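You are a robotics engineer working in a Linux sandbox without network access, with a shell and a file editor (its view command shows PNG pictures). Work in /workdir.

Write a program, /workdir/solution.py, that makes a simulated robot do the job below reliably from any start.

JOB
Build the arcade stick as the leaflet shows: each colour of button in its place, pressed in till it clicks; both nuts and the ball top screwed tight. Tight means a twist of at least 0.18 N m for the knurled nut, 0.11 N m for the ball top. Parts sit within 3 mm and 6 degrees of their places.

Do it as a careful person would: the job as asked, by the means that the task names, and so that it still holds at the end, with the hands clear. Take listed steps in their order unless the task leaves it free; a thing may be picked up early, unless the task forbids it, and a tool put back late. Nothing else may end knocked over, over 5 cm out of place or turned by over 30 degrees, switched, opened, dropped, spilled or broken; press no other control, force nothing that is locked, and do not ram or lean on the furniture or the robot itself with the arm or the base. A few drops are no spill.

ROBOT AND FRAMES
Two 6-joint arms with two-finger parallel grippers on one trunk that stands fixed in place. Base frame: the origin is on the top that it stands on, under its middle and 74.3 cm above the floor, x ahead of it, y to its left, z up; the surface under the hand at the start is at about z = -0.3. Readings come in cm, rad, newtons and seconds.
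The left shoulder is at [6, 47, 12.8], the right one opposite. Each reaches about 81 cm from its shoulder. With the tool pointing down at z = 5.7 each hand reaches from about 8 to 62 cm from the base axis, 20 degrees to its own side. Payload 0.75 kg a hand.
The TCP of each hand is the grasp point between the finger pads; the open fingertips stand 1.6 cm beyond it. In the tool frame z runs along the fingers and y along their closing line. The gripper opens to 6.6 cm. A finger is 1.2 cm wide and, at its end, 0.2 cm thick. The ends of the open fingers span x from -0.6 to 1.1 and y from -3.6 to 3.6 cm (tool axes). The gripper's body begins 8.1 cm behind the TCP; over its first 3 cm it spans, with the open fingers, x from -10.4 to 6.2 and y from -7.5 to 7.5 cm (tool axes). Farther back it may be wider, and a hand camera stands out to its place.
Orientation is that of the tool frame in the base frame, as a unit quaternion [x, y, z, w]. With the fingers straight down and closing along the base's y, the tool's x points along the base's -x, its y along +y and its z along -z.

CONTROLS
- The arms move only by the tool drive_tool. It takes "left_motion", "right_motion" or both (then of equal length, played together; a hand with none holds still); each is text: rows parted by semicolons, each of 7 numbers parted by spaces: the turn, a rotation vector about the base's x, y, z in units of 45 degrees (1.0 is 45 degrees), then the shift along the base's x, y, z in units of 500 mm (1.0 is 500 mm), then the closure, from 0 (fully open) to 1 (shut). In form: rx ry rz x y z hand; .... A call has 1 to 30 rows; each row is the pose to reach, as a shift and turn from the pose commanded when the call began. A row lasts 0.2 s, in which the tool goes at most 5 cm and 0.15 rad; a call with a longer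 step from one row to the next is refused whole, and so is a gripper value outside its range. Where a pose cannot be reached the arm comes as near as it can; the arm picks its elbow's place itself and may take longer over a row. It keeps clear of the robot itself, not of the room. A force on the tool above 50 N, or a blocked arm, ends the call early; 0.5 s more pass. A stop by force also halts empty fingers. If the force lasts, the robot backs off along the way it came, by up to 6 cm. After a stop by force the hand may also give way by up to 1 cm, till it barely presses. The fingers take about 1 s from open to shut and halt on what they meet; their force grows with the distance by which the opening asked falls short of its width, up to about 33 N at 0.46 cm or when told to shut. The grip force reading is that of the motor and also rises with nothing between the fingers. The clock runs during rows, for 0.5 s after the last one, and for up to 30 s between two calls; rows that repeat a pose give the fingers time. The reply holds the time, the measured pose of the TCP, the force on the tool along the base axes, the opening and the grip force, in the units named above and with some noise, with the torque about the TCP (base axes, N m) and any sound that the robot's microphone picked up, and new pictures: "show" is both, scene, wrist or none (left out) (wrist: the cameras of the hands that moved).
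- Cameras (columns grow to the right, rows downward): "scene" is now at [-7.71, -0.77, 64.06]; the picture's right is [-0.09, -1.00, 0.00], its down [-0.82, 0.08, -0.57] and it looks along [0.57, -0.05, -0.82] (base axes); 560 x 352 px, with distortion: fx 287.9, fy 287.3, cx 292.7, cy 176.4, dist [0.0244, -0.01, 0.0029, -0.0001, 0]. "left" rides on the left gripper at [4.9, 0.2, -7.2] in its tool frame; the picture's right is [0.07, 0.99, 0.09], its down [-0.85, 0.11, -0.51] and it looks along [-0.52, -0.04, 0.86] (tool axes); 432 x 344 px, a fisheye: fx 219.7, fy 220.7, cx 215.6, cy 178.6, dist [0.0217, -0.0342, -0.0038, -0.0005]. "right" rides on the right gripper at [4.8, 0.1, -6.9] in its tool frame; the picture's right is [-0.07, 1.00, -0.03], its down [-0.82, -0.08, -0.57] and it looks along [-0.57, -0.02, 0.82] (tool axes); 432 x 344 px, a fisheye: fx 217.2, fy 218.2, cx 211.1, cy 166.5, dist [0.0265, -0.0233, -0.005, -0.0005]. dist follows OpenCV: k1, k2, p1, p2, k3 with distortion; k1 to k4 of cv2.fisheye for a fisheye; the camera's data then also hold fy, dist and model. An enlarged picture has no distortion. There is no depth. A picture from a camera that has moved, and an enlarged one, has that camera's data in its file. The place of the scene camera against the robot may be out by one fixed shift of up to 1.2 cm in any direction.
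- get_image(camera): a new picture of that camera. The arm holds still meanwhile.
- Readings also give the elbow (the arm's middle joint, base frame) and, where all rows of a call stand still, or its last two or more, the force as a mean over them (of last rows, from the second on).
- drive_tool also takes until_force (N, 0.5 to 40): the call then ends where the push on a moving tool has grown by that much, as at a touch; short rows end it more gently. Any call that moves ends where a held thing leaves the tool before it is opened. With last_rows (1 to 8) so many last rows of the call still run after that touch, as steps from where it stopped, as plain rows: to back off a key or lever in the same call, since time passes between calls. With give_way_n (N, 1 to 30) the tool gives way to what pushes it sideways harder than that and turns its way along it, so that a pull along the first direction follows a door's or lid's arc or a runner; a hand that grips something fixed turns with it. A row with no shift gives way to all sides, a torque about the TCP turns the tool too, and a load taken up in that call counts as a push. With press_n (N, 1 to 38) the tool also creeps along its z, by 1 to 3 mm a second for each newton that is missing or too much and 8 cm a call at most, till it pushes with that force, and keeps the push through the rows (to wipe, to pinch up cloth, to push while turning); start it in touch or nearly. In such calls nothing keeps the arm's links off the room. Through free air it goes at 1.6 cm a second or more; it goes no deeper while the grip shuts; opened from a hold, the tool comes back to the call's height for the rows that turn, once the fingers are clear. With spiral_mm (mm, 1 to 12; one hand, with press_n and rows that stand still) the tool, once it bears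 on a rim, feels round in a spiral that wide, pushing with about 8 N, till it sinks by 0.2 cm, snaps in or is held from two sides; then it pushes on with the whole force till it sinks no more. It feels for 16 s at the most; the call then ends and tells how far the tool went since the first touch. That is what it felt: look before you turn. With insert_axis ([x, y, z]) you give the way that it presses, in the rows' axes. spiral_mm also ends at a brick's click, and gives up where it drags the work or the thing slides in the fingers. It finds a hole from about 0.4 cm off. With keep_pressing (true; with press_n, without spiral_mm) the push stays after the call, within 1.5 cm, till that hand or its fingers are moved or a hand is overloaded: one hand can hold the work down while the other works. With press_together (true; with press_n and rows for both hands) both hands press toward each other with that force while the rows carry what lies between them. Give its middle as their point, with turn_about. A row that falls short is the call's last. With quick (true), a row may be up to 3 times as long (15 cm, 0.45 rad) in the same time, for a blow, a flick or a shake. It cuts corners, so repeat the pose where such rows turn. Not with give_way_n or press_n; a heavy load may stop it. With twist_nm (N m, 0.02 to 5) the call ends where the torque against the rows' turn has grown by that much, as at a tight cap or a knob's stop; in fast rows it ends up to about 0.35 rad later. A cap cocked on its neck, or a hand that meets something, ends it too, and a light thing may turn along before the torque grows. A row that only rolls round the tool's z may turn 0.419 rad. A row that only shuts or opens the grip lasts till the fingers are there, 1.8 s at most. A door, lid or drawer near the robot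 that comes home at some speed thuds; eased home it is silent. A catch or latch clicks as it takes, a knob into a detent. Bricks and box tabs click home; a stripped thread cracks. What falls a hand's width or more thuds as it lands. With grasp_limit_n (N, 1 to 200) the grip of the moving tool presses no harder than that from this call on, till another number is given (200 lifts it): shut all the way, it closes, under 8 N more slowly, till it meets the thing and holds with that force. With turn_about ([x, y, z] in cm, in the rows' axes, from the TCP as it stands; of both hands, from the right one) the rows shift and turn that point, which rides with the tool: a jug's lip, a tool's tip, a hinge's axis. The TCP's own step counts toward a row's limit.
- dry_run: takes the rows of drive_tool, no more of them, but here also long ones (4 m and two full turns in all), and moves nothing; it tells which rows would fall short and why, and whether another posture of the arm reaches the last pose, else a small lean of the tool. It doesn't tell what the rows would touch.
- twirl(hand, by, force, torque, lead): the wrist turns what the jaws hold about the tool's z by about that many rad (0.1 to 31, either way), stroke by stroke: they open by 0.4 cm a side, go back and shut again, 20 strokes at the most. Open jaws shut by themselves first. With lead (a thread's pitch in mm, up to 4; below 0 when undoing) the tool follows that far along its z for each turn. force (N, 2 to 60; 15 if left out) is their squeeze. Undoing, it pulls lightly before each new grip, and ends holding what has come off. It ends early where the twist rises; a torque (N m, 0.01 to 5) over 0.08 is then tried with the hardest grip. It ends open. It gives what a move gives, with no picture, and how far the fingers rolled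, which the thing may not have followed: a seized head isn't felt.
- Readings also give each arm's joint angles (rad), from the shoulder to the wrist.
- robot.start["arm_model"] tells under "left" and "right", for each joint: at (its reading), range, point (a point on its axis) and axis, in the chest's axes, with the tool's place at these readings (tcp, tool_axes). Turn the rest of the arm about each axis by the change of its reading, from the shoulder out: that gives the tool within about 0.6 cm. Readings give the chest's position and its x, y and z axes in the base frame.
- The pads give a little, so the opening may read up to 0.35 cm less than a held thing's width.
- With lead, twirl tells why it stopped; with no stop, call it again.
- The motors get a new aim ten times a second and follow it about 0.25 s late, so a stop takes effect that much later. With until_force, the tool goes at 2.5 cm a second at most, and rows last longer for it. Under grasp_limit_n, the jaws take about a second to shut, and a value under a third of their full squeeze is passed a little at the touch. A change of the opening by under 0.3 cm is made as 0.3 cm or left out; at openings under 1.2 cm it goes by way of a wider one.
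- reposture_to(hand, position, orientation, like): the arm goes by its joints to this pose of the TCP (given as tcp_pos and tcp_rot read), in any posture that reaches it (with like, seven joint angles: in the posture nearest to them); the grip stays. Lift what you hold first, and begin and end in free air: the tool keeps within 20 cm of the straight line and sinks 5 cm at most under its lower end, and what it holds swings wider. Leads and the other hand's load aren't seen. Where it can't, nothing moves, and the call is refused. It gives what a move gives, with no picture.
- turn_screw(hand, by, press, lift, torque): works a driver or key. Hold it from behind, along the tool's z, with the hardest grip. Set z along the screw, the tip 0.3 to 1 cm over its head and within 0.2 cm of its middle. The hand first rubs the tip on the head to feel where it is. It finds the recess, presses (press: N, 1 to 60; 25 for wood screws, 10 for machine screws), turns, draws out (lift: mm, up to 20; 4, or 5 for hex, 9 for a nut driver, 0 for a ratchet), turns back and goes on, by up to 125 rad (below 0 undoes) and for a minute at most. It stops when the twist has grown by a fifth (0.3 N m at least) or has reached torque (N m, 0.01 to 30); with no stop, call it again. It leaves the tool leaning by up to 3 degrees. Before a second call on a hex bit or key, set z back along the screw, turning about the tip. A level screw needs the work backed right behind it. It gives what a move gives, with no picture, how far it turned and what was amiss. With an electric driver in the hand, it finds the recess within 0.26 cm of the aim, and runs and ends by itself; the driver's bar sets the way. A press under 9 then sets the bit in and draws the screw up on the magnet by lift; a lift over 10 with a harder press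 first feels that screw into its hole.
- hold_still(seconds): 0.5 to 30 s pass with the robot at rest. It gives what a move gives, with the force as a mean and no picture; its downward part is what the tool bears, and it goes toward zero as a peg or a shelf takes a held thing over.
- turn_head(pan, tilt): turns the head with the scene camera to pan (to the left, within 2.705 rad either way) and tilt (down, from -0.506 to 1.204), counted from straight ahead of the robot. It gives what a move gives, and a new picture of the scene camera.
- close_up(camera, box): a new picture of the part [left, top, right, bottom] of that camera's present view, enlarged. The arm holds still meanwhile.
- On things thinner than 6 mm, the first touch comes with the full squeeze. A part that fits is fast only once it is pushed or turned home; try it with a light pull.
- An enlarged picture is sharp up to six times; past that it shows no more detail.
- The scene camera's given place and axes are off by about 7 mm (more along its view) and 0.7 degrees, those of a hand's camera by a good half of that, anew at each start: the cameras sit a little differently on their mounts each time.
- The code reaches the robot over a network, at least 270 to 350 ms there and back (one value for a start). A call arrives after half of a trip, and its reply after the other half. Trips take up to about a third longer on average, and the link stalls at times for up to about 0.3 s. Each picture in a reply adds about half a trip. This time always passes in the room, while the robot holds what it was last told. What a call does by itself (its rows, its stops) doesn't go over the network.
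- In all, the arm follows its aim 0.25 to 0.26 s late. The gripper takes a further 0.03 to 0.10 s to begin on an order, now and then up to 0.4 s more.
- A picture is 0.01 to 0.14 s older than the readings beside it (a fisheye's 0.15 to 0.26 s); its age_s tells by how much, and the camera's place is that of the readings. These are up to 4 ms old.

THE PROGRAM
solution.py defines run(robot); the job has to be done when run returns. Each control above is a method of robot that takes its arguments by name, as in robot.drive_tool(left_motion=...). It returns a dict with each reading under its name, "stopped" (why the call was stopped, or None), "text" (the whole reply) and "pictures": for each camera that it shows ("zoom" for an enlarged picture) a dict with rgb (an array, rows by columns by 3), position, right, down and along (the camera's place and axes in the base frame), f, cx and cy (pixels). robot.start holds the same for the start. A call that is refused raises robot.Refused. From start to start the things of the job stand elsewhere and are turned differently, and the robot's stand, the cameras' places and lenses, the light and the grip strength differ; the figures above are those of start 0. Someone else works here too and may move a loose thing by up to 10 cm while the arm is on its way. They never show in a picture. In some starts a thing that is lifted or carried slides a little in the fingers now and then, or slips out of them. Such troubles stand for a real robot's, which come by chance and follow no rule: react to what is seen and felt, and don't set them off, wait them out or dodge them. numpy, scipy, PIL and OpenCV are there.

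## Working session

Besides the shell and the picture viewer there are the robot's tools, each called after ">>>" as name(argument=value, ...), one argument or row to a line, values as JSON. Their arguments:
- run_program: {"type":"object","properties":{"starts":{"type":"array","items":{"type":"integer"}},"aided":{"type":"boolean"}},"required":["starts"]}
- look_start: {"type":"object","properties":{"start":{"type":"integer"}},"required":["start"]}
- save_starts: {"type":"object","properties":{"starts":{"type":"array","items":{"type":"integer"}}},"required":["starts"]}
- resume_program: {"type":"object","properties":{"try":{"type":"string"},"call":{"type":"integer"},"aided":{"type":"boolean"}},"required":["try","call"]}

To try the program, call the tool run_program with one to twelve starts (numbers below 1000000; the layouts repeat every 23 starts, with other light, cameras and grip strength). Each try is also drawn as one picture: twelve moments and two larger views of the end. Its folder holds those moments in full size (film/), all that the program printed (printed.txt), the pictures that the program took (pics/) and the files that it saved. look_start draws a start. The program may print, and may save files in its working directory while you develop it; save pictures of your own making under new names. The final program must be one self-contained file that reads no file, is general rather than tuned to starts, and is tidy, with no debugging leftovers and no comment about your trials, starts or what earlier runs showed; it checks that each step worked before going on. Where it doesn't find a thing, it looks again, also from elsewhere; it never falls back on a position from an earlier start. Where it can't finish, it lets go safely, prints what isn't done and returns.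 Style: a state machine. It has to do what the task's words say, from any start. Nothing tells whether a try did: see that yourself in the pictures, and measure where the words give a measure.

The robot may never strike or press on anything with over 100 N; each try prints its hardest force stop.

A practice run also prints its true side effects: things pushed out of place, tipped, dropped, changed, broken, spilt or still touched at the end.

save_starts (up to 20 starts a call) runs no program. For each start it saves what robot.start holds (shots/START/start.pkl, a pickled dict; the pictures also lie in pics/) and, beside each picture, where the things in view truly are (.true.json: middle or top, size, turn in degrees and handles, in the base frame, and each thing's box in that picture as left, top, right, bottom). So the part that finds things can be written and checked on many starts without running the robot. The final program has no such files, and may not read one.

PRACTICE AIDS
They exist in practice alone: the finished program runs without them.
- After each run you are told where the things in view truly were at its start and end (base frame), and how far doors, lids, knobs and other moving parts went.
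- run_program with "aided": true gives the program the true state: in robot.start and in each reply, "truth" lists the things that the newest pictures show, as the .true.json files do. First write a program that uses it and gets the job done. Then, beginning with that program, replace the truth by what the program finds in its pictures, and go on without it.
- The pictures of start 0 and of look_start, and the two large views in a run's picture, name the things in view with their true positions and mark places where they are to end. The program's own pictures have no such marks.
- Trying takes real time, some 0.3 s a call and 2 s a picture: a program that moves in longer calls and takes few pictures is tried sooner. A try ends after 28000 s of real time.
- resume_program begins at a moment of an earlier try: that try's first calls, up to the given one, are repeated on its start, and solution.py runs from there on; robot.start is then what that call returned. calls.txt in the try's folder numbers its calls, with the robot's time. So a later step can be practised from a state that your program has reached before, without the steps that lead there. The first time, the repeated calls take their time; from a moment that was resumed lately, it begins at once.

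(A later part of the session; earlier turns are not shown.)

```bash
cd /workdir && ls -la . src exp runs && wc -l src/*.py exp/*.py
```

```text
.:
total 88
drwxr-xr-x  8 agent agent  4096 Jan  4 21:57 .
drwxr-xr-x 22 root  root   4096 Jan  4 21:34 ..
-rwxr-xr-x  1 agent agent   308 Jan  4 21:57 build.sh
drwxr-xr-x  2 agent agent  4096 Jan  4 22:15 exp
drwxr-xr-x  2 agent agent  4096 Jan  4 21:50 pics
drwxr-xr-x 18 agent agent  4096 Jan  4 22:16 runs
drwxr-xr-x 22 agent agent  4096 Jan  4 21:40 shots
-rw-r--r--  1 agent agent 48095 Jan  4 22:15 solution.py
drwxr-xr-x  2 agent agent  4096 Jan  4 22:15 src
drwxr-xr-x  3 agent agent  4096 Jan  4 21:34 start0

exp:
total 2496
drwxr-xr-x 2 agent agent    4096 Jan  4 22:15 .
drwxr-xr-x 8 agent agent    4096 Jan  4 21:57 ..
-rw-r--r-- 1 agent agent    2117 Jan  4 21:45 base0.py
-rw-r--r-- 1 agent agent    1656 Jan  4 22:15 dev.py
-rw-r--r-- 1 agent agent     371 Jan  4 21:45 e1.py
-rw-r--r-- 1 agent agent    1655 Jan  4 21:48 e2.py
-rw-r--r-- 1 agent agent    1698 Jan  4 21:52 e3.py
-rw-r--r-- 1 agent agent    1731 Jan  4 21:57 e4.py
-rw-r--r-- 1 agent agent     914 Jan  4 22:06 e5.py
-rw-r--r-- 1 agent agent    4513 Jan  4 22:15 e6.py
-rw-r--r-- 1 agent agent    1186 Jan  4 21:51 g1.py
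-rw-r--r-- 1 agent agent 2202976 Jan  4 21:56 g2.pkl
-rw-r--r-- 1 agent agent    3017 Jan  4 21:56 g2.py
-rw-r--r-- 1 agent agent    1996 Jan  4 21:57 g3.py
-rw-r--r-- 1 agent agent    1068 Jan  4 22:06 g4.py
-rw-r--r-- 1 agent agent    2199 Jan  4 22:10 g5.py
-rw-r--r-- 1 agent agent    1336 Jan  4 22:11 g6.py
-rw-r--r-- 1 agent agent    2359 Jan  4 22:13 g7.py
-rw-r--r-- 1 agent agent    1965 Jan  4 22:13 g8.py
-rw-r--r-- 1 agent agent  123875 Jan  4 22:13 g8_0.pkl
-rw-r--r-- 1 agent agent  123875 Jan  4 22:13 g8_1.pkl
-rw-r--r-- 1 agent agent    1529 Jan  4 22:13 g9.py
-rw-r--r-- 1 agent agent     961 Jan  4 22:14 g9_0.txt
-rw-r--r-- 1 agent agent     961 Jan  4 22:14 g9_1.txt
-rw-r--r-- 1 agent agent    2477 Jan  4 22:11 lib.py
-rw-r--r-- 1 agent agent     897 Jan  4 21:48 v.py

runs:
total 72
drwxr-xr-x 18 agent agent 4096 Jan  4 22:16 .
drwxr-xr-x  8 agent agent 4096 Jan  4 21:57 ..
drwxr-xr-x  3 agent agent 4096 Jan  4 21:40 002_start1
drwxr-xr-x  4 agent agent 4096 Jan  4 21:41 003_start1
drwxr-xr-x  4 agent agent 4096 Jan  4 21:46 004_start0
drwxr-xr-x  4 agent agent 4096 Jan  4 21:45 004_start10
drwxr-xr-x  4 agent agent 4096 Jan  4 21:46 004_start19
drwxr-xr-x  4 agent agent 4096 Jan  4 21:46 004_start2
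drwxr-xr-x  4 agent agent 4096 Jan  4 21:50 005_start1
drwxr-xr-x  4 agent agent 4096 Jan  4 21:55 006_start14
drwxr-xr-x  4 agent agent 4096 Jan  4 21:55 006_start4
drwxr-xr-x  4 agent agent 4096 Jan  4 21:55 006_start6
drwxr-xr-x  4 agent agent 4096 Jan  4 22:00 007_start14
drwxr-xr-x  4 agent agent 4096 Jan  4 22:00 007_start6
drwxr-xr-x  4 agent agent 4096 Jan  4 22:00 007_start9
drwxr-xr-x  4 agent agent 4096 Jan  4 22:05 008_start6
drwxr-xr-x  4 agent agent 4096 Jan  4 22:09 009_start6
drwxr-xr-x  4 agent agent 4096 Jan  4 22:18 010_start9

src:
total 68
drwxr-xr-x 2 agent agent 4096 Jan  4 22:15 .
drwxr-xr-x 8 agent agent 4096 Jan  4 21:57 ..
-rw-r--r-- 1 agent agent  291 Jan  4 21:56 00_head.py
-rw-r--r-- 1 agent agent 1984 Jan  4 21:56 10_geometry.py
-rw-r--r-- 1 agent agent 5717 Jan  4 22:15 20_view.py
-rw-r--r-- 1 agent agent 7265 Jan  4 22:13 22_shapes.py
-rw-r--r-- 1 agent agent 6020 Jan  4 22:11 24_fitting.py
-rw-r--r-- 1 agent agent 1170 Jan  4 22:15 26_kit.py
-rw-r--r-- 1 agent agent 3430 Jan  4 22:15 30_kinematics.py
-rw-r--r-- 1 agent agent 8097 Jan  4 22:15 32_arm.py
-rw-r--r-- 1 agent agent 2177 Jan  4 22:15 34_room.py
-rw-r--r-- 1 agent agent 3238 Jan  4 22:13 40_calibration.py
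-rw-r--r-- 1 agent agent 2513 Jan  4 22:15 42_case.py
   11 src/00_head.py
   80 src/10_geometry.py
  116 src/20_view.py
  158 src/22_shapes.py
  112 src/24_fitting.py
   21 src/26_kit.py
   70 src/30_kinematics.py
  190 src/32_arm.py
   47 src/34_room.py
   59 src/40_calibration.py
   54 src/42_case.py
   45 exp/base0.py
   28 exp/dev.py
    9 exp/e1.py
   31 exp/e2.py
   31 exp/e3.py
   30 exp/e4.py
   18 exp/e5.py
   57 exp/e6.py
   21 exp/g1.py
   53 exp/g2.py
   32 exp/g3.py
   13 exp/g4.py
   34 exp/g5.py
   15 exp/g6.py
   37 exp/g7.py
   29 exp/g8.py
   21 exp/g9.py
   39 exp/lib.py
   14 exp/v.py
 1475 total
```

```bash
cd /workdir && cat src/00_head.py src/10_geometry.py src/20_view.py src/22_shapes.py
```

```text
"""Builds the arcade stick that the leaflet shows."""

import itertools
import math
from dataclasses import dataclass, field

import cv2
import numpy as np
from scipy import ndimage
from scipy.optimize import least_squares, linear_sum_assignment
from scipy.spatial.transform import Rotation
# --------------------------------------------------------------------------
# Geometry: poses are 4 x 4 matrices, lengths are in cm
# --------------------------------------------------------------------------

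X, Y, Z = np.eye(3)
DOWN = np.diag([-1.0, 1.0, -1.0])


def unit(v):
    v = np.asarray(v, float)
    return v / np.maximum(np.linalg.norm(v, axis=-1, keepdims=True), 1e-12)


def length(v):
    return float(np.linalg.norm(v))


def wrap(angle, period=2 * math.pi):
    return (angle + period / 2) % period - period / 2


def turn(rotvec):
    return cv2.Rodrigues(np.array(rotvec, float))[0]


def turn_vector(rotation):
    return Rotation.from_matrix(rotation[:3, :3]).as_rotvec()


def turn_between(a, b):
    """The smallest rotation that takes direction a to direction b."""
    axis = np.cross(unit(a), unit(b))
    return turn(unit(axis) * math.atan2(length(axis), unit(a) @ unit(b)))


def pose(position=(0, 0, 0), rotation=None):
    result = np.eye(4)
    result[:3, 3] = position
    if rotation is not None:
        result[:3, :3] = rotation[:3, :3]
    return result


def upright(position, yaw=0.0):
    return pose(position, turn(Z * yaw))


def inverse(frame):
    return pose(-frame[:3, :3].T @ frame[:3, 3], frame[:3, :3].T)


def carry(frame, points):
    return np.asarray(points, float) @ frame[:3, :3].T + frame[:3, 3]


def shifted(frame, shift):
    return pose(frame[:3, 3] + shift, frame)


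def nudged(frame, step):
    """The frame moved by a shift and a turn that are given in its own axes."""
    return frame @ pose(step[:3], turn(step[3:6]))


def step_between(a, b):
    """The step with which nudged() takes frame a to frame b."""
    relative = inverse(a) @ b
    return np.r_[relative[:3, 3], turn_vector(relative)]


def blend(a, b, share):
    return nudged(a, step_between(a, b) * share)


def yaw_of(frame):
    return math.atan2(frame[1, 0], frame[0, 0])


def tilt_of(frame):
    return math.acos(min(1.0, max(-1.0, frame[2, 2])))
# --------------------------------------------------------------------------
# Pictures
# --------------------------------------------------------------------------

EDGE_LAYERS = 8


class View:
    """A picture with its lens and the pose from which it was taken."""

    def __init__(self, picture):
        self.rgb = np.asarray(picture["rgb"], np.float32)
        self.height, self.width = self.rgb.shape[:2]
        self.focal = np.array([picture["f"], picture.get("fy", picture["f"])], float)
        self.centre = np.array([picture["cx"], picture["cy"]], float) - 0.5
        self.lens = picture.get("model")
        self.dist = np.asarray(picture.get("dist", ()), float)
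        axes = np.column_stack([picture["right"], picture["down"], picture["along"]])
        self.told = pose(picture["position"], Rotation.from_matrix(axes).as_matrix())
        self.pose = self.told
        self.clear = np.ones((self.height, self.width), np.uint8)
        smooth = cv2.GaussianBlur(self.rgb, (0, 0), 0.8)
        self.slopes = [cv2.Sobel(smooth, cv2.CV_32F, *order, scale=0.125) for order in ((1, 0), (0, 1))]
        self.grain = max(1.2, 3.2 * float(np.percentile(np.linalg.norm(self.slopes[0], axis=2), 40)))
        self._edge_maps = {}

    def _fisheye_radius(self, angle):
        return angle * np.polyval([*self.dist[::-1], 1.0], angle**2)

    def _distort(self, flat):
        k1, k2, p1, p2, k3 = self.dist
        x, y = flat[..., 0], flat[..., 1]
        r2 = np.minimum(x * x + y * y, 2.5)
        gain = 1 + r2 * (k1 + r2 * (k2 + r2 * k3))
        return np.stack([x * gain + 2 * p1 * x * y + p2 * (r2 + 2 * x * x),
                         y * gain + 2 * p2 * x * y + p1 * (r2 + 2 * y * y)], -1)

    def project_local(self, points):
        """Pixels of points that are given in the camera's own frame."""
        if self.lens == "fisheye":
            off = np.maximum(np.linalg.norm(points[..., :2], axis=-1), 1e-9)
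            angle = np.minimum(np.arctan2(off, points[..., 2]), 1.4)
            flat = points[..., :2] * (self._fisheye_radius(angle) / off)[..., None]
        else:
            flat = points[..., :2] / np.maximum(points[..., 2:], 0.05)
            if self.lens:
                flat = self._distort(flat)
        return flat * self.focal + self.centre

    def project(self, points):
        return self.project_local(carry(inverse(self.pose), points))

    def rays(self, pixels):
        """Directions, in the base frame, in which pixels look."""
        seen = (np.asarray(pixels, float) - self.centre) / self.focal
        flat = seen
        if self.lens == "fisheye":
            radius = np.maximum(np.linalg.norm(seen, axis=-1, keepdims=True), 1e-9)
            angle = radius
            for _ in range(12):
                angle = np.minimum(angle + radius - self._fisheye_radius(angle), 1.4)
            flat = seen * np.tan(angle) / radius
        elif self.lens:
            for _ in range(6):
                flat = flat + seen - self._distort(flat)
        local = np.concatenate([flat, np.ones_like(flat[..., :1])], -1)
        return unit(local) @ self.pose[:3, :3].T

    def on_level(self, pixels, height):
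        """Where the rays of pixels meet the level plane at a height."""
        rays = self.rays(pixels)
        return self.eye + rays * (height - self.eye[2]) / np.minimum(rays[..., 2:], -1e-3)

    @property
    def eye(self):
        return self.pose[:3, 3]

    def sample(self, pixels, image=None):
        """Values of the picture, or of an image like it, on a 2-D grid of pixels."""
        grid = np.asarray(pixels, np.float32)
        source = self.rgb if image is None else image
        return cv2.remap(source, grid[..., 0], grid[..., 1], cv2.INTER_LINEAR,
                         borderMode=cv2.BORDER_REPLICATE)

    def shows(self, pixels, margin=2):
        """Which pixels lie inside the picture and are not covered by the fingers."""
        limit = np.array([self.width, self.height]) - 1
        inside = np.all((pixels >= margin) & (pixels <= limit - margin), -1)
        if self.lens == "fisheye":
            inside &= np.linalg.norm((pixels - self.centre) / self.focal, axis=-1) < 0.98
        index = np.clip(np.rint(pixels), 0, limit).astype(int)
        return inside & (self.clear[index[..., 1], index[..., 0]] > 0)

    def pixels_per_cm(self, point):
        return self.focal[0] / max(length(point - self.eye), 1.0)

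    def cover(self, points, border=3):
        """Marks the picture as covered by the convex body that has these points."""
        local = carry(inverse(self.pose), points)
        local[:, 2] = np.maximum(local[:, 2], 0.5)
        hull = cv2.convexHull(np.rint(self.project_local(local)).astype(np.int32))
        cv2.fillConvexPoly(self.clear, hull, 0)
        cv2.polylines(self.clear, [hull], True, 0, 2 * border)

    def edge_maps(self, stride):
        """How much of an edge of each slant, and of a warm stripe, lies near each pixel."""
        if stride not in self._edge_maps:
            slants = np.arange(EDGE_LAYERS) * math.pi / EDGE_LAYERS
            across = np.array([np.linalg.norm(self.slopes[0] * math.cos(a) + self.slopes[1] * math.sin(a), axis=2)
                               for a in slants])
            edges = np.maximum(across - np.roll(across, EDGE_LAYERS // 2, axis=0), 0) / (across + 2 * self.grain)
            warm = self.rgb @ WARMTH
            stripes = np.clip((cv2.GaussianBlur(warm, (0, 0), 1.0) - cv2.GaussianBlur(warm, (0, 0), 4.0)) / 15, 0, 1)
            self._edge_maps[stride] = np.array([cv2.GaussianBlur(layer, (0, 0), 0.6 * stride)
                                                for layer in (*edges, stripes)])
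        return self._edge_maps[stride]
# --------------------------------------------------------------------------
# Shapes: the edges that a thing shows to a camera
# --------------------------------------------------------------------------

EDGE_SPACING = 0.2


class Prism:
    """An upright prism on a rounded rectangle; a bore or a print only has its upper rim."""

    def __init__(self, half, bottom, top, corner=None, at=(0.0, 0.0), solid=True, stripe=False):
        self.half = np.broadcast_to(np.array(half, float), 2)
        self.corner = self.half[0] if corner is None else corner
        self.bottom, self.top, self.at = bottom, top, np.array(at, float)
        self.solid, self.stripe = solid, stripe
        self.rim, self.along = self._outline()

    def _outline(self):
        core = self.half - self.corner
        arcs = []
        for quarter, signs in enumerate([(1, 1), (-1, 1), (-1, -1), (1, -1)]):
            angles = (quarter + np.linspace(0, 0.999, 16)) * math.pi / 2
            arcs.append(core * signs + self.corner * np.c_[np.cos(angles), np.sin(angles)])
        loop = np.vstack(arcs + [arcs[0][:1]])
        run = np.r_[0, np.cumsum(np.linalg.norm(np.diff(loop, axis=0), axis=1))]
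        count = int(np.clip(run[-1] / EDGE_SPACING, 16, 200))
        stops = (np.arange(count) + 0.5) * run[-1] / count

        def at(distances):
            return np.c_[np.interp(distances, run, loop[:, 0]), np.interp(distances, run, loop[:, 1])]

        return at(stops) + self.at, unit(at(stops + 0.02) - at(stops - 0.02))

    def scaled(self, scale):
        return Prism(self.half * scale, self.bottom * scale, self.top * scale, self.corner * scale,
                     self.at * scale, self.solid, self.stripe)

    def ring(self, height):
        return np.c_[self.rim, np.full(len(self.rim), height)]

    def hull(self):
        return np.vstack([self.ring(self.bottom), self.ring(self.top)])

    def _flat_distance(self, points):
        over = np.abs(points[..., :2] - self.at) - (self.half - self.corner)
        return np.linalg.norm(np.maximum(over, 0), axis=-1) + np.minimum(over.max(-1), 0) - self.corner

    def distance(self, points):
        aside = self._flat_distance(points)
        above = np.maximum(points[..., 2] - self.top, self.bottom - points[..., 2])
        outside = np.hypot(np.maximum(aside, 0), np.maximum(above, 0))
        return outside + np.minimum(np.maximum(aside, above), 0)

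    def edges(self, eye):
        """Points on the rims and on the upright outlines, with their directions."""
        along = np.c_[self.along, np.zeros(len(self.rim))]
        if not self.solid:
            return self.ring(self.top), along
        points, directions = [self.hull()], [along, along]
        facing = np.cross(along, eye - self.ring(0))[:, 2]
        heights = np.arange(self.bottom + EDGE_SPACING, self.top - EDGE_SPACING / 2, EDGE_SPACING)
        for i in np.flatnonzero(facing * np.roll(facing, 1) < 0):
            share = facing[i] / (facing[i] - facing[i - 1])
            foot = self.rim[i] + share * (self.rim[i - 1] - self.rim[i])
            points.append(np.c_[np.tile(foot, (len(heights), 1)), heights])
            directions.append(np.tile(Z, (len(heights), 1)))
        return np.vstack(points), np.vstack(directions)

    def hides(self, points, eye):
        rise = np.maximum(eye[2] - points[:, 2], 1e-6)
        enter = np.clip((self.bottom - points[:, 2]) / rise, 0, 1)
        leave = np.clip((self.top - points[:, 2]) / rise, 0, 1)
        shares = enter[:, None] + (leave - enter)[:, None] * np.linspace(0.03, 1, 9)
        inside = self._flat_distance(points[:, None] + shares[..., None] * (eye - points)[:, None])
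        return (leave - enter > 1e-5) & (inside.min(1) < -0.005)


class Sphere:
    """A ball whose middle lies at a height on the upright axis."""

    solid, stripe = True, False

    def __init__(self, radius, height):
        self.radius, self.middle = radius, Z * height
        self.half, self.top = np.array([radius, radius]), height + radius

    def scaled(self, scale):
        return Sphere(self.radius * scale, self.middle[2] * scale)

    def hull(self):
        heights, angles = np.linspace(-1, 1, 120), np.arange(120) * 2.39996
        spread = np.sqrt(1 - heights**2)
        return self.middle + self.radius * np.c_[spread * np.cos(angles), spread * np.sin(angles), heights]

    def distance(self, points):
        return np.linalg.norm(points - self.middle, axis=-1) - self.radius

    def edges(self, eye):
        sine = min(self.radius / length(eye - self.middle), 0.99)
        facing = turn_between(Z, eye - self.middle)
        angles = np.linspace(0, 2 * math.pi, 64, endpoint=False)
        circle = np.c_[np.cos(angles), np.sin(angles), np.zeros(64)]
        points = self.radius * (circle * math.sqrt(1 - sine**2) + Z * sine)
        return self.middle + points @ facing.T, np.cross(Z, circle) @ facing.T

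    def hides(self, points, eye):
        return np.zeros(len(points), bool)


class Shape:
    """A thing made of prisms and spheres."""

    def __init__(self, *pieces):
        self.pieces = pieces
        self.solids = [piece for piece in pieces if piece.solid]
        self.height = max(piece.top for piece in pieces)
        self.radius = max(np.linalg.norm(piece.hull()[:, :2], axis=1).max() for piece in pieces)

    def scaled(self, scale):
        return Shape(*(piece.scaled(scale) for piece in self.pieces))

    def distance(self, points):
        return np.min([piece.distance(points) for piece in self.solids], axis=0)

    def edges(self, eye):
        """Visible edge points, their directions, and which of them are printed stripes."""
        found = [piece.edges(eye) for piece in self.pieces]
        points, along = (np.vstack(arrays) for arrays in zip(*found))
        stripe = np.repeat([piece.stripe for piece in self.pieces], [len(f[0]) for f in found])
        hidden = np.zeros(len(points), bool)
        for piece in self.solids:
            hidden |= piece.hides(points, eye)
        return points[~hidden], along[~hidden], stripe[~hidden]


class Fingers:
    """The two fingers in the tool frame, at a given opening."""

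    # Points of one finger: x, the distance outward from its gripping face, z.
    LINES = np.array([[[0.65, 0.0, 1.60], [-0.20, 0.0, 1.60]],
                      [[-0.52, 0.14, 1.51], [-0.93, 0.14, -1.39]],
                      [[0.85, 0.14, 1.51], [1.43, 1.44, -1.39]]])
    BODY = np.array([[0.85, 0.0, 1.6], [-0.4, 0.0, 1.6], [0.85, 0.12, 1.6], [-0.4, 0.12, 1.6],
                     [3.1, 0.0, -4.3], [-1.1, 0.0, -4.3], [3.1, 2.1, -4.3], [-1.1, 2.1, -4.3],
                     [3.1, 0.0, -6.5], [-1.1, 0.0, -6.5], [3.1, 2.1, -6.5], [-1.1, 2.1, -6.5]])

    def __init__(self, opening):
        self.opening = opening

    def both(self, points):
        return [(points + Y * self.opening / 2) * [1, side, 1] for side in (1, -1)]

    def edges(self, eye):
        counts = (10, 24, 24)
        points = np.vstack([np.linspace(a, b, n) for (a, b), n in zip(self.LINES, counts)])
        along = np.repeat(unit(self.LINES[:, 1] - self.LINES[:, 0]), counts, axis=0)
        points = np.vstack(self.both(points))
        return points, np.vstack([along, along * [1, -1, 1]]), np.zeros(len(points), bool)
```

```bash
cd /workdir && cat src/24_fitting.py src/26_kit.py src/30_kinematics.py src/32_arm.py
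```

```text
# --------------------------------------------------------------------------
# Fitting a shape's edges to a picture
# --------------------------------------------------------------------------

WARMTH = np.array([0.6, 0.4, -0.7], np.float32)
PROFILE_STEP = 0.5


@dataclass
class Fit:
    """A fitted pose, the share of its edges that the picture bears out, and its weight."""

    frame: np.ndarray
    support: float
    count: int
    information: np.ndarray


def outline_in(view, shape, frame):
    """The edge points that the picture shows: places, pixels, normals and stripe marks."""
    to_camera = inverse(view.pose) @ frame
    points, along, stripe = shape.edges(inverse(to_camera)[:3, 3])
    pixels = view.project_local(carry(to_camera, points))
    tangents = unit(view.project_local(carry(to_camera, points + 0.01 * along)) - pixels)
    return points, pixels, tangents[:, ::-1] * [1, -1], stripe


def edge_offsets(view, pixels, normals, stripe, reach, pixels_per_cm):
    """How far along each normal the picture's edge lies, and how clear it is (0 to 1)."""
    offsets = np.arange(-reach - 6, reach + 6.01, PROFILE_STEP)
    grid = pixels[:, None] + normals[:, None] * offsets[None, :, None]
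    sideways = (normals[:, ::-1] * [1, -1])[:, None] * min(1.5, 0.07 * pixels_per_cm)
    profile = (view.sample(grid - sideways) + view.sample(grid) + view.sample(grid + sideways)) / 3
    slope = ndimage.gaussian_filter1d(profile, 0.8 / PROFILE_STEP, axis=1, order=1) / PROFILE_STEP
    strength = np.linalg.norm(slope, axis=2)
    if stripe.any():
        width = np.clip(0.08 * pixels_per_cm, 0.9, 3.0) / PROFILE_STEP
        warm = profile[stripe] @ WARMTH
        strength[stripe] = (ndimage.gaussian_filter1d(warm, width, axis=1)
                            - ndimage.gaussian_filter1d(warm, 1.8 * width, axis=1))
    before, here, after = strength[:, :-2], strength[:, 1:-1], strength[:, 2:]
    offsets = offsets[1:-1]
    peak = (here > before) & (here >= after) & (here > view.grain) & (np.abs(offsets) <= reach)
    merit = np.where(peak, np.sqrt(np.abs(here)) * np.exp(-(offsets / reach) ** 2), 0.0)
    rows, best = np.arange(len(pixels)), merit.argmax(1)
    a, b, c = before[rows, best], here[rows, best], after[rows, best]
    fine = np.clip(0.5 * (a - c) / np.minimum(a - 2 * b + c, -1e-6), -1, 1)
    clarity = np.clip(b / (2.5 * view.grain), 0, 1) * peak[rows, best]
    return offsets[best] + PROFILE_STEP * fine, clarity


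def refine(view, shape, frame, spread, prior=None, reaches=(5, 4, 3, 2, 2)):
    """Draws the shape onto the picture's edges; spread is the doubt about the prior pose."""
    prior = frame if prior is None else prior
    stiffness = np.diag(1 / np.asarray(spread, float) ** 2)
    for reach in reaches:
        points, pixels, normals, stripe = outline_in(view, shape, frame)
        shown = view.shows(pixels)
        if shown.sum() < 12:
            return Fit(frame, 0.0, 0, np.zeros((6, 6)))
        points, pixels, normals = points[shown], pixels[shown], normals[shown]
        scale = view.pixels_per_cm(carry(frame, points.mean(0)))
        miss, clarity = edge_offsets(view, pixels, normals, stripe[shown], reach, scale)
        moved = [view.project(carry(nudged(frame, step), points)) for step in 1e-4 * np.eye(6)]
        jacobian = ((np.array(moved) - pixels) * normals).sum(2).T / 1e-4
        away, step = step_between(prior, frame), np.zeros(6)
        for width in (0.6, 0.4, 0.3):
            weight = 2 * clarity / (1 + ((miss - jacobian @ step) / (width * reach)) ** 2) ** 2
            information = jacobian.T @ (jacobian * weight[:, None])
            step = np.linalg.solve(information + stiffness, jacobian.T @ (weight * miss) - stiffness @ away)
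        frame = nudged(frame, step)
    tolerance = max(0.9, 0.035 * scale)
    borne = clarity * (np.abs(miss - jacobian @ step) < tolerance)
    return Fit(frame, float(borne.mean()), int(borne.sum()), information)


def best_shifts(view, shape, frame, reach_cm, keep=1):
    """The shifts in the picture at which the shape's edges fit best, with their merits."""
    points, pixels, normals, stripe = outline_in(view, shape, frame)
    shown = np.flatnonzero(view.shows(pixels))
    if len(shown) < 12:
        return []
    shown = shown[::len(shown) // 200 + 1]
    reach = reach_cm * view.pixels_per_cm(carry(frame, points[shown].mean(0)))
    stride = 1 if reach < 12 else 2 if reach < 36 else 3
    steps = stride * np.arange(-int(reach / stride) - 1, int(reach / stride) + 2)
    shifts = np.stack(np.meshgrid(steps, steps), -1).reshape(-1, 2)
    spots = np.rint(pixels[shown]).astype(int) + shifts[:, None]
    columns, rows = np.clip(spots, 0, [view.width - 1, view.height - 1]).transpose(2, 0, 1)
    slant = np.arctan2(normals[shown, 1], normals[shown, 0])
    layers = np.where(stripe[shown], EDGE_LAYERS, np.rint(slant / math.pi * EDGE_LAYERS) % EDGE_LAYERS)
    merit = view.edge_maps(stride)[layers.astype(int), rows, columns].mean(1).reshape(len(steps), -1)
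    peaks = np.flatnonzero(merit == ndimage.maximum_filter(merit, 5))
    peaks = peaks[np.argsort(-merit.flat[peaks])[:keep]]
    return [(float(merit.flat[i]), shifts[i]) for i in peaks]


def slid(view, frame, anchor, shift, level):
    """The frame moved so that its anchor point shifts by so many pixels."""
    point = carry(frame, anchor)
    pixel = view.project(point) + shift
    if level:
        return shifted(frame, view.on_level(pixel, point[2]) - point)
    return shifted(frame, view.eye + view.rays(pixel) * length(point - view.eye) - point)


def track(view, shape, frame, spread, reach_cm, level=True, anchor=None):
    """Finds the shape near where it is expected."""
    anchor = Z * shape.height * 0.6 if anchor is None else anchor
    shifts = best_shifts(view, shape, frame, reach_cm, keep=2)
    starts = [frame] + [slid(view, frame, anchor, shift, level) for _, shift in shifts]
    return max((refine(view, shape, start, spread, frame) for start in starts), key=lambda fit: fit.support)
# --------------------------------------------------------------------------
# The kit at its nominal size; the case's frame lies in the middle of its panel
# --------------------------------------------------------------------------

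UPPER_ROW = [(-1.8, 0.8), (2.8, 2.0), (7.4, 2.0), (12.0, 1.2)]
SMALL_HOLES = [(7.4, 6.9), (12.0, 6.9)]
LARGE_HOLES = UPPER_ROW + [(x, y - 4.7) for x, y in UPPER_ROW]
WELL = (-10.0, -0.8)
STUDS = [(-10.0, 4.4), (-10.0, -6.0)]
CASE_HEIGHT = 5.2
STUD_HEIGHT = 1.8

PANEL = Shape(Prism((16.0, 9.5), 0, 0, corner=0.6, solid=False),
              Prism(2.59, 0, 0, corner=0.02, at=WELL, solid=False),
              Prism((5.0, 1.1), 0, 0, corner=0.02, at=(-0.5, 7.1), solid=False),
              *(Prism(1.57, 0, 0, at=at, solid=False, stripe=True) for at in SMALL_HOLES),
              *(Prism(1.87, 0, 0, at=at, solid=False, stripe=True) for at in LARGE_HOLES))
CASE_BODY = Shape(Prism((16.0, 9.5), -CASE_HEIGHT, 0, corner=0.6))
CASE_OPENINGS = Shape(Prism(2.59, -1, 0, corner=0.02, at=WELL),
                      *(Prism(1.5, -1, 0, at=at) for at in SMALL_HOLES),
                      *(Prism(1.8, -1, 0, at=at) for at in LARGE_HOLES))
# --------------------------------------------------------------------------
# Kinematics of one arm
# --------------------------------------------------------------------------

MOVING_JOINTS = [0, 1, 3, 4, 5, 6]
STRAIGHTEST_ELBOW = 0.3


class Kinematics:
    """The chain of an arm, from the model that the robot gives."""

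    def __init__(self, model, chest):
        self.rest = np.array(model["at"])[MOVING_JOINTS]
        self.limits = np.array(model["range"])[MOVING_JOINTS]
        self.points = np.array(model["point"])[MOVING_JOINTS] + chest
        self.axes = unit(np.array(model["axis"])[MOVING_JOINTS])
        axes = Rotation.from_matrix(np.array(model["tool_axes"]).T).as_matrix()
        self.tool = pose(np.array(model["tcp"]) + chest, axes)
        self.shoulder = self.points[1]
        self.upper = length(self.points[2] - self.points[1])
        self.fore = length(self.points[4] - self.points[2])
        self.wrist = carry(inverse(self.tool), self.points[4])

    def chain(self, joints):
        """The tool's pose, and a point on each joint's axis with its direction."""
        frame, points, axes = np.eye(4), np.empty((6, 3)), np.empty((6, 3))
        for i, angle in enumerate(joints - self.rest):
            points[i] = frame[:3, :3] @ self.points[i] + frame[:3, 3]
            axes[i] = frame[:3, :3] @ self.axes[i]
            rotation = turn(self.axes[i] * angle)
            frame = frame @ pose(self.points[i] - rotation @ self.points[i], rotation)
        return frame @ self.tool, points, axes

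    def forward(self, joints):
        return self.chain(joints)[0]

    def jacobian(self, joints):
        tool, points, axes = self.chain(joints)
        return tool, np.hstack([np.cross(axes, tool[:3, 3] - points), axes]).T

    def solve(self, target, seed):
        """Joint angles near the seed that bring the tool to the target, or None."""
        joints = np.array(seed, float)
        for _ in range(40):
            tool, jacobian = self.jacobian(joints)
            miss = np.r_[target[:3, 3] - tool[:3, 3], turn_vector(target[:3, :3] @ tool[:3, :3].T)]
            if length(miss[:3]) < 1e-3 and length(miss[3:]) < 1e-4:
                return joints
            step = np.linalg.lstsq(jacobian, miss, rcond=1e-6)[0]
            joints += step / max(1.0, np.abs(step).max() / 0.4)
            joints[2] = max(joints[2], 0.02)
        return None

    def reach(self, target):
        """Joint angles with the elbow up that reach the target within their limits, or None."""
        wrist = carry(target, self.wrist) - self.shoulder
        cosine = (wrist @ wrist - self.upper**2 - self.fore**2) / (2 * self.upper * self.fore)
        if not -0.97 < cosine < math.cos(STRAIGHTEST_ELBOW):
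            return None
        elbow = math.acos(cosine)
        bearing = math.atan2(wrist[1], wrist[0])
        shoulder = math.atan2(length(wrist[:2]), wrist[2]) - elbow / 2
        roll = wrap(bearing - math.atan2(-target[0, 1], target[1, 1]))
        seed = [bearing * np.sign(self.axes[0, 2]), shoulder, elbow, 0.0, math.pi - shoulder - elbow,
                roll * np.sign(self.axes[5] @ self.tool[:3, 2])]
        joints = self.solve(target, seed)
        if joints is None or abs(joints[3]) > 1.2 or joints[4] < 0.3:
            return None
        inside = np.all((joints > self.limits[:, 0] + 0.12) & (joints < self.limits[:, 1] - 0.12))
        return joints if inside else None
# --------------------------------------------------------------------------
# Driving an arm whose joints stick and whose readings are offset
# --------------------------------------------------------------------------

FULL_OPENING = 6.6
FINGERTIP = 1.6
ROW_SHIFT, ROW_TURN = 3.0, 0.1
BACKLASH = np.array([0.5, 0.8, 1.3, 0.5, 0.4, 1.0]) * 1e-3


class Setback(Exception):
    """A step did not work out."""


class Link:
    """The robot and its newest readings."""

    def __init__(self, robot):
        self.robot = robot
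        self.readings = dict(robot.start)

    def call(self, control, **arguments):
        try:
            reply = getattr(self.robot, control)(**arguments)
        except self.robot.Refused as refusal:
            raise Setback(f"{control} was refused: {refusal}") from refusal
        self.readings.update(reply)
        return reply

    def close_up(self, camera, middle, half, size):
        """An enlarged picture about a pixel; the box is kept inside the camera's picture."""
        half = np.minimum(half, np.array(size) / 2)
        middle = np.clip(middle, half, np.array(size) - half)
        box = [int(round(edge)) for edge in (*(middle - half), *(middle + half))]
        return View(self.call("close_up", camera=camera, box=box)["pictures"]["zoom"])


class Arm:
    """One arm. Poses and postures are true ones, unless they are named as told."""

    def __init__(self, link, side):
        self.link, self.side = link, side
        start = link.readings
        self.chain = Kinematics(start["arm_model"][side], start["chest position"])
        self.offsets, self.mount_error, self.slack = np.zeros((3, 6))
        self.heading = np.zeros(6)
        self.closure = float(np.clip(1 - self.opening / FULL_OPENING, 0, 1))
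        self.lens = View(start["pictures"][side])
        self.told_mount = inverse(self.told) @ self.lens.told

    def _read(self, name):
        return np.array(self.link.readings[f"{self.side}_{name}"], float)

    @property
    def told(self):
        return pose(self._read("tcp_pos"), Rotation.from_quat(self._read("tcp_rot")).as_matrix())

    @property
    def joints(self):
        coarse = self._read("joint angles")[MOVING_JOINTS]
        fine = self.chain.solve(self.told, coarse)
        return coarse if fine is None else fine

    @property
    def posture(self):
        return self.joints + self.offsets

    @property
    def tool(self):
        return self.chain.forward(self.posture)

    @property
    def mount(self):
        return nudged(self.told_mount, self.mount_error)

    @property
    def opening(self):
        return float(self._read("gripper_width"))

    @property
    def force(self):
        return self._read("ft_force")

    def bearing(self, point):
        return math.atan2(point[1] - self.chain.shoulder[1], point[0] - self.chain.shoulder[0])

    def look(self, point=None, half_angle=0.55):
        """An enlarged picture of the hand's camera about a point, or about the fingertips."""
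        point = carry(self.tool, Z * FINGERTIP) if point is None else point
        middle = self.lens.project_local(carry(inverse(self.tool @ self.mount), point))
        half = np.full(2, min(half_angle * self.lens.focal[0], self.lens.height / 2))
        return self.place(self.link.close_up(self.side, middle, half, (self.lens.width, self.lens.height)))

    def place(self, view):
        """Gives a picture of the hand's camera its true pose, and marks the fingers in it."""
        tool = self.tool
        view.pose = nudged(tool @ inverse(self.told) @ view.told, self.mount_error)
        for finger in Fingers(self.opening).both(Fingers.BODY):
            view.cover(carry(tool, finger))
        return view

    def dead_band(self, posture):
        """How far each joint's aim must lead before the joint follows."""
        out = length((self.chain.forward(posture)[:3, 3] - self.chain.shoulder)[:2])
        return np.array([2.2, 6.5 + 0.265 * out, 8.0, 2.2, 3.0, 2.0]) * 1e-3

    def _aims(self, path):
        """Aims for told joint angles along a path, which lead each joint by its dead band."""
        headings, anchor = np.zeros_like(path), self.joints
        for row, joints in enumerate(path):
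            moved = np.abs(joints - anchor) > 0.0012
            headings[row] = np.sign(joints - anchor) * moved
            anchor = np.where(moved, joints, anchor)
        for row in range(len(path) - 2, -1, -1):
            headings[row] = np.where(headings[row] == 0, headings[row + 1], headings[row])
        aims, slack = [], self.slack
        for joints, heading in zip(path, headings):
            slack = np.where(heading == 0, slack, heading * self.dead_band(joints))
            aims.append(joints + slack)
        return aims

    def _send(self, poses, **options):
        """Drives from the first of these commanded poses through the others."""
        route = [poses[0]]
        for goal in poses[1:]:
            last = route[-1]
            step = step_between(last, goal)
            pieces = int(max(length(step[:3]) / 4.8, length(step[3:]) / 0.14)) + 1
            route += [blend(last, goal, (i + 1) / pieces) for i in range(pieces)]
        for first in range(0, len(route) - 1, 30):
            origin = route[first]
            rows = [(*(turn_vector(goal[:3, :3] @ origin[:3, :3].T) / (math.pi / 4)),
                     *((goal[:3, 3] - origin[:3, 3]) / 50), self.closure)
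                    for goal in route[first + 1:first + 31]]
            motion = "; ".join(" ".join(f"{value:.6f}" for value in row) for row in rows)
            reply = self.link.call("drive_tool", **{f"{self.side}_motion": motion}, **options)
            if reply["stopped"]:
                break
        return reply

    def follow(self, path, **options):
        """Moves through postures, one for each row."""
        before = self.joints
        path = np.array(path) - self.offsets
        aims = self._aims(path)
        reply = self._send([self.chain.forward(aim) for aim in [before + self.slack] + aims], **options)
        after = self.joints
        band = self.dead_band(after)
        moved = np.abs(after - before) > 0.006
        self.slack = np.clip(aims[-1] - np.where(moved, path[-1], after), -band, band)
        if reply["stopped"]:
            self.slack = np.zeros(6)
        return reply

    def line(self, start, goal, step=ROW_SHIFT):
        """Postures that take the tool straight from a posture to a pose, and slow at the end."""
        origin = self.chain.forward(start)
        way = step_between(origin, goal)
        path = [start]
        for share in eased(max(length(way[:3]), length(way[3:]) * ROW_SHIFT / ROW_TURN), step):
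            path.append(self.chain.solve(blend(origin, goal, share), path[-1]))
            if path[-1] is None:
                raise Setback("a straight move leaves the arm's reach")
        return path[1:]

    def swing(self, start, goal):
        """Postures that turn the joints evenly from one posture to another."""
        poses = [self.chain.forward(start + (goal - start) * share) for share in np.linspace(0, 1, 5)]
        steps = [step_between(a, b) for a, b in zip(poses, poses[1:])]
        rows = int(sum(max(length(s[:3]) / ROW_SHIFT, length(s[3:]) / ROW_TURN) for s in steps) / 1.3) + 1
        return [start + (goal - start) * (row + 1) / rows for row in range(rows)]

    def move(self, goal, step=ROW_SHIFT, **options):
        return self.follow(self.line(self.posture, goal, step), **options)

    def stay(self, rows=1, **options):
        return self._send([np.eye(4)] * (rows + 1), **options)

    def grip(self, opening, rows=1, **options):
        self.closure = float(np.clip(1 - opening / FULL_OPENING, 0, 1))
        return self.stay(rows, **options)


def eased(distance, step):
    """Shares of a way, row by row, with ever shorter steps toward its end."""
    left, stride = [0.0, 0.0], min(0.02, step)
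    while left[-1] + stride < distance:
        left.append(left[-1] + stride)
        stride = min(5 * stride, step)
    return 1 - np.array(left[::-1]) / max(distance, 1e-9)
```

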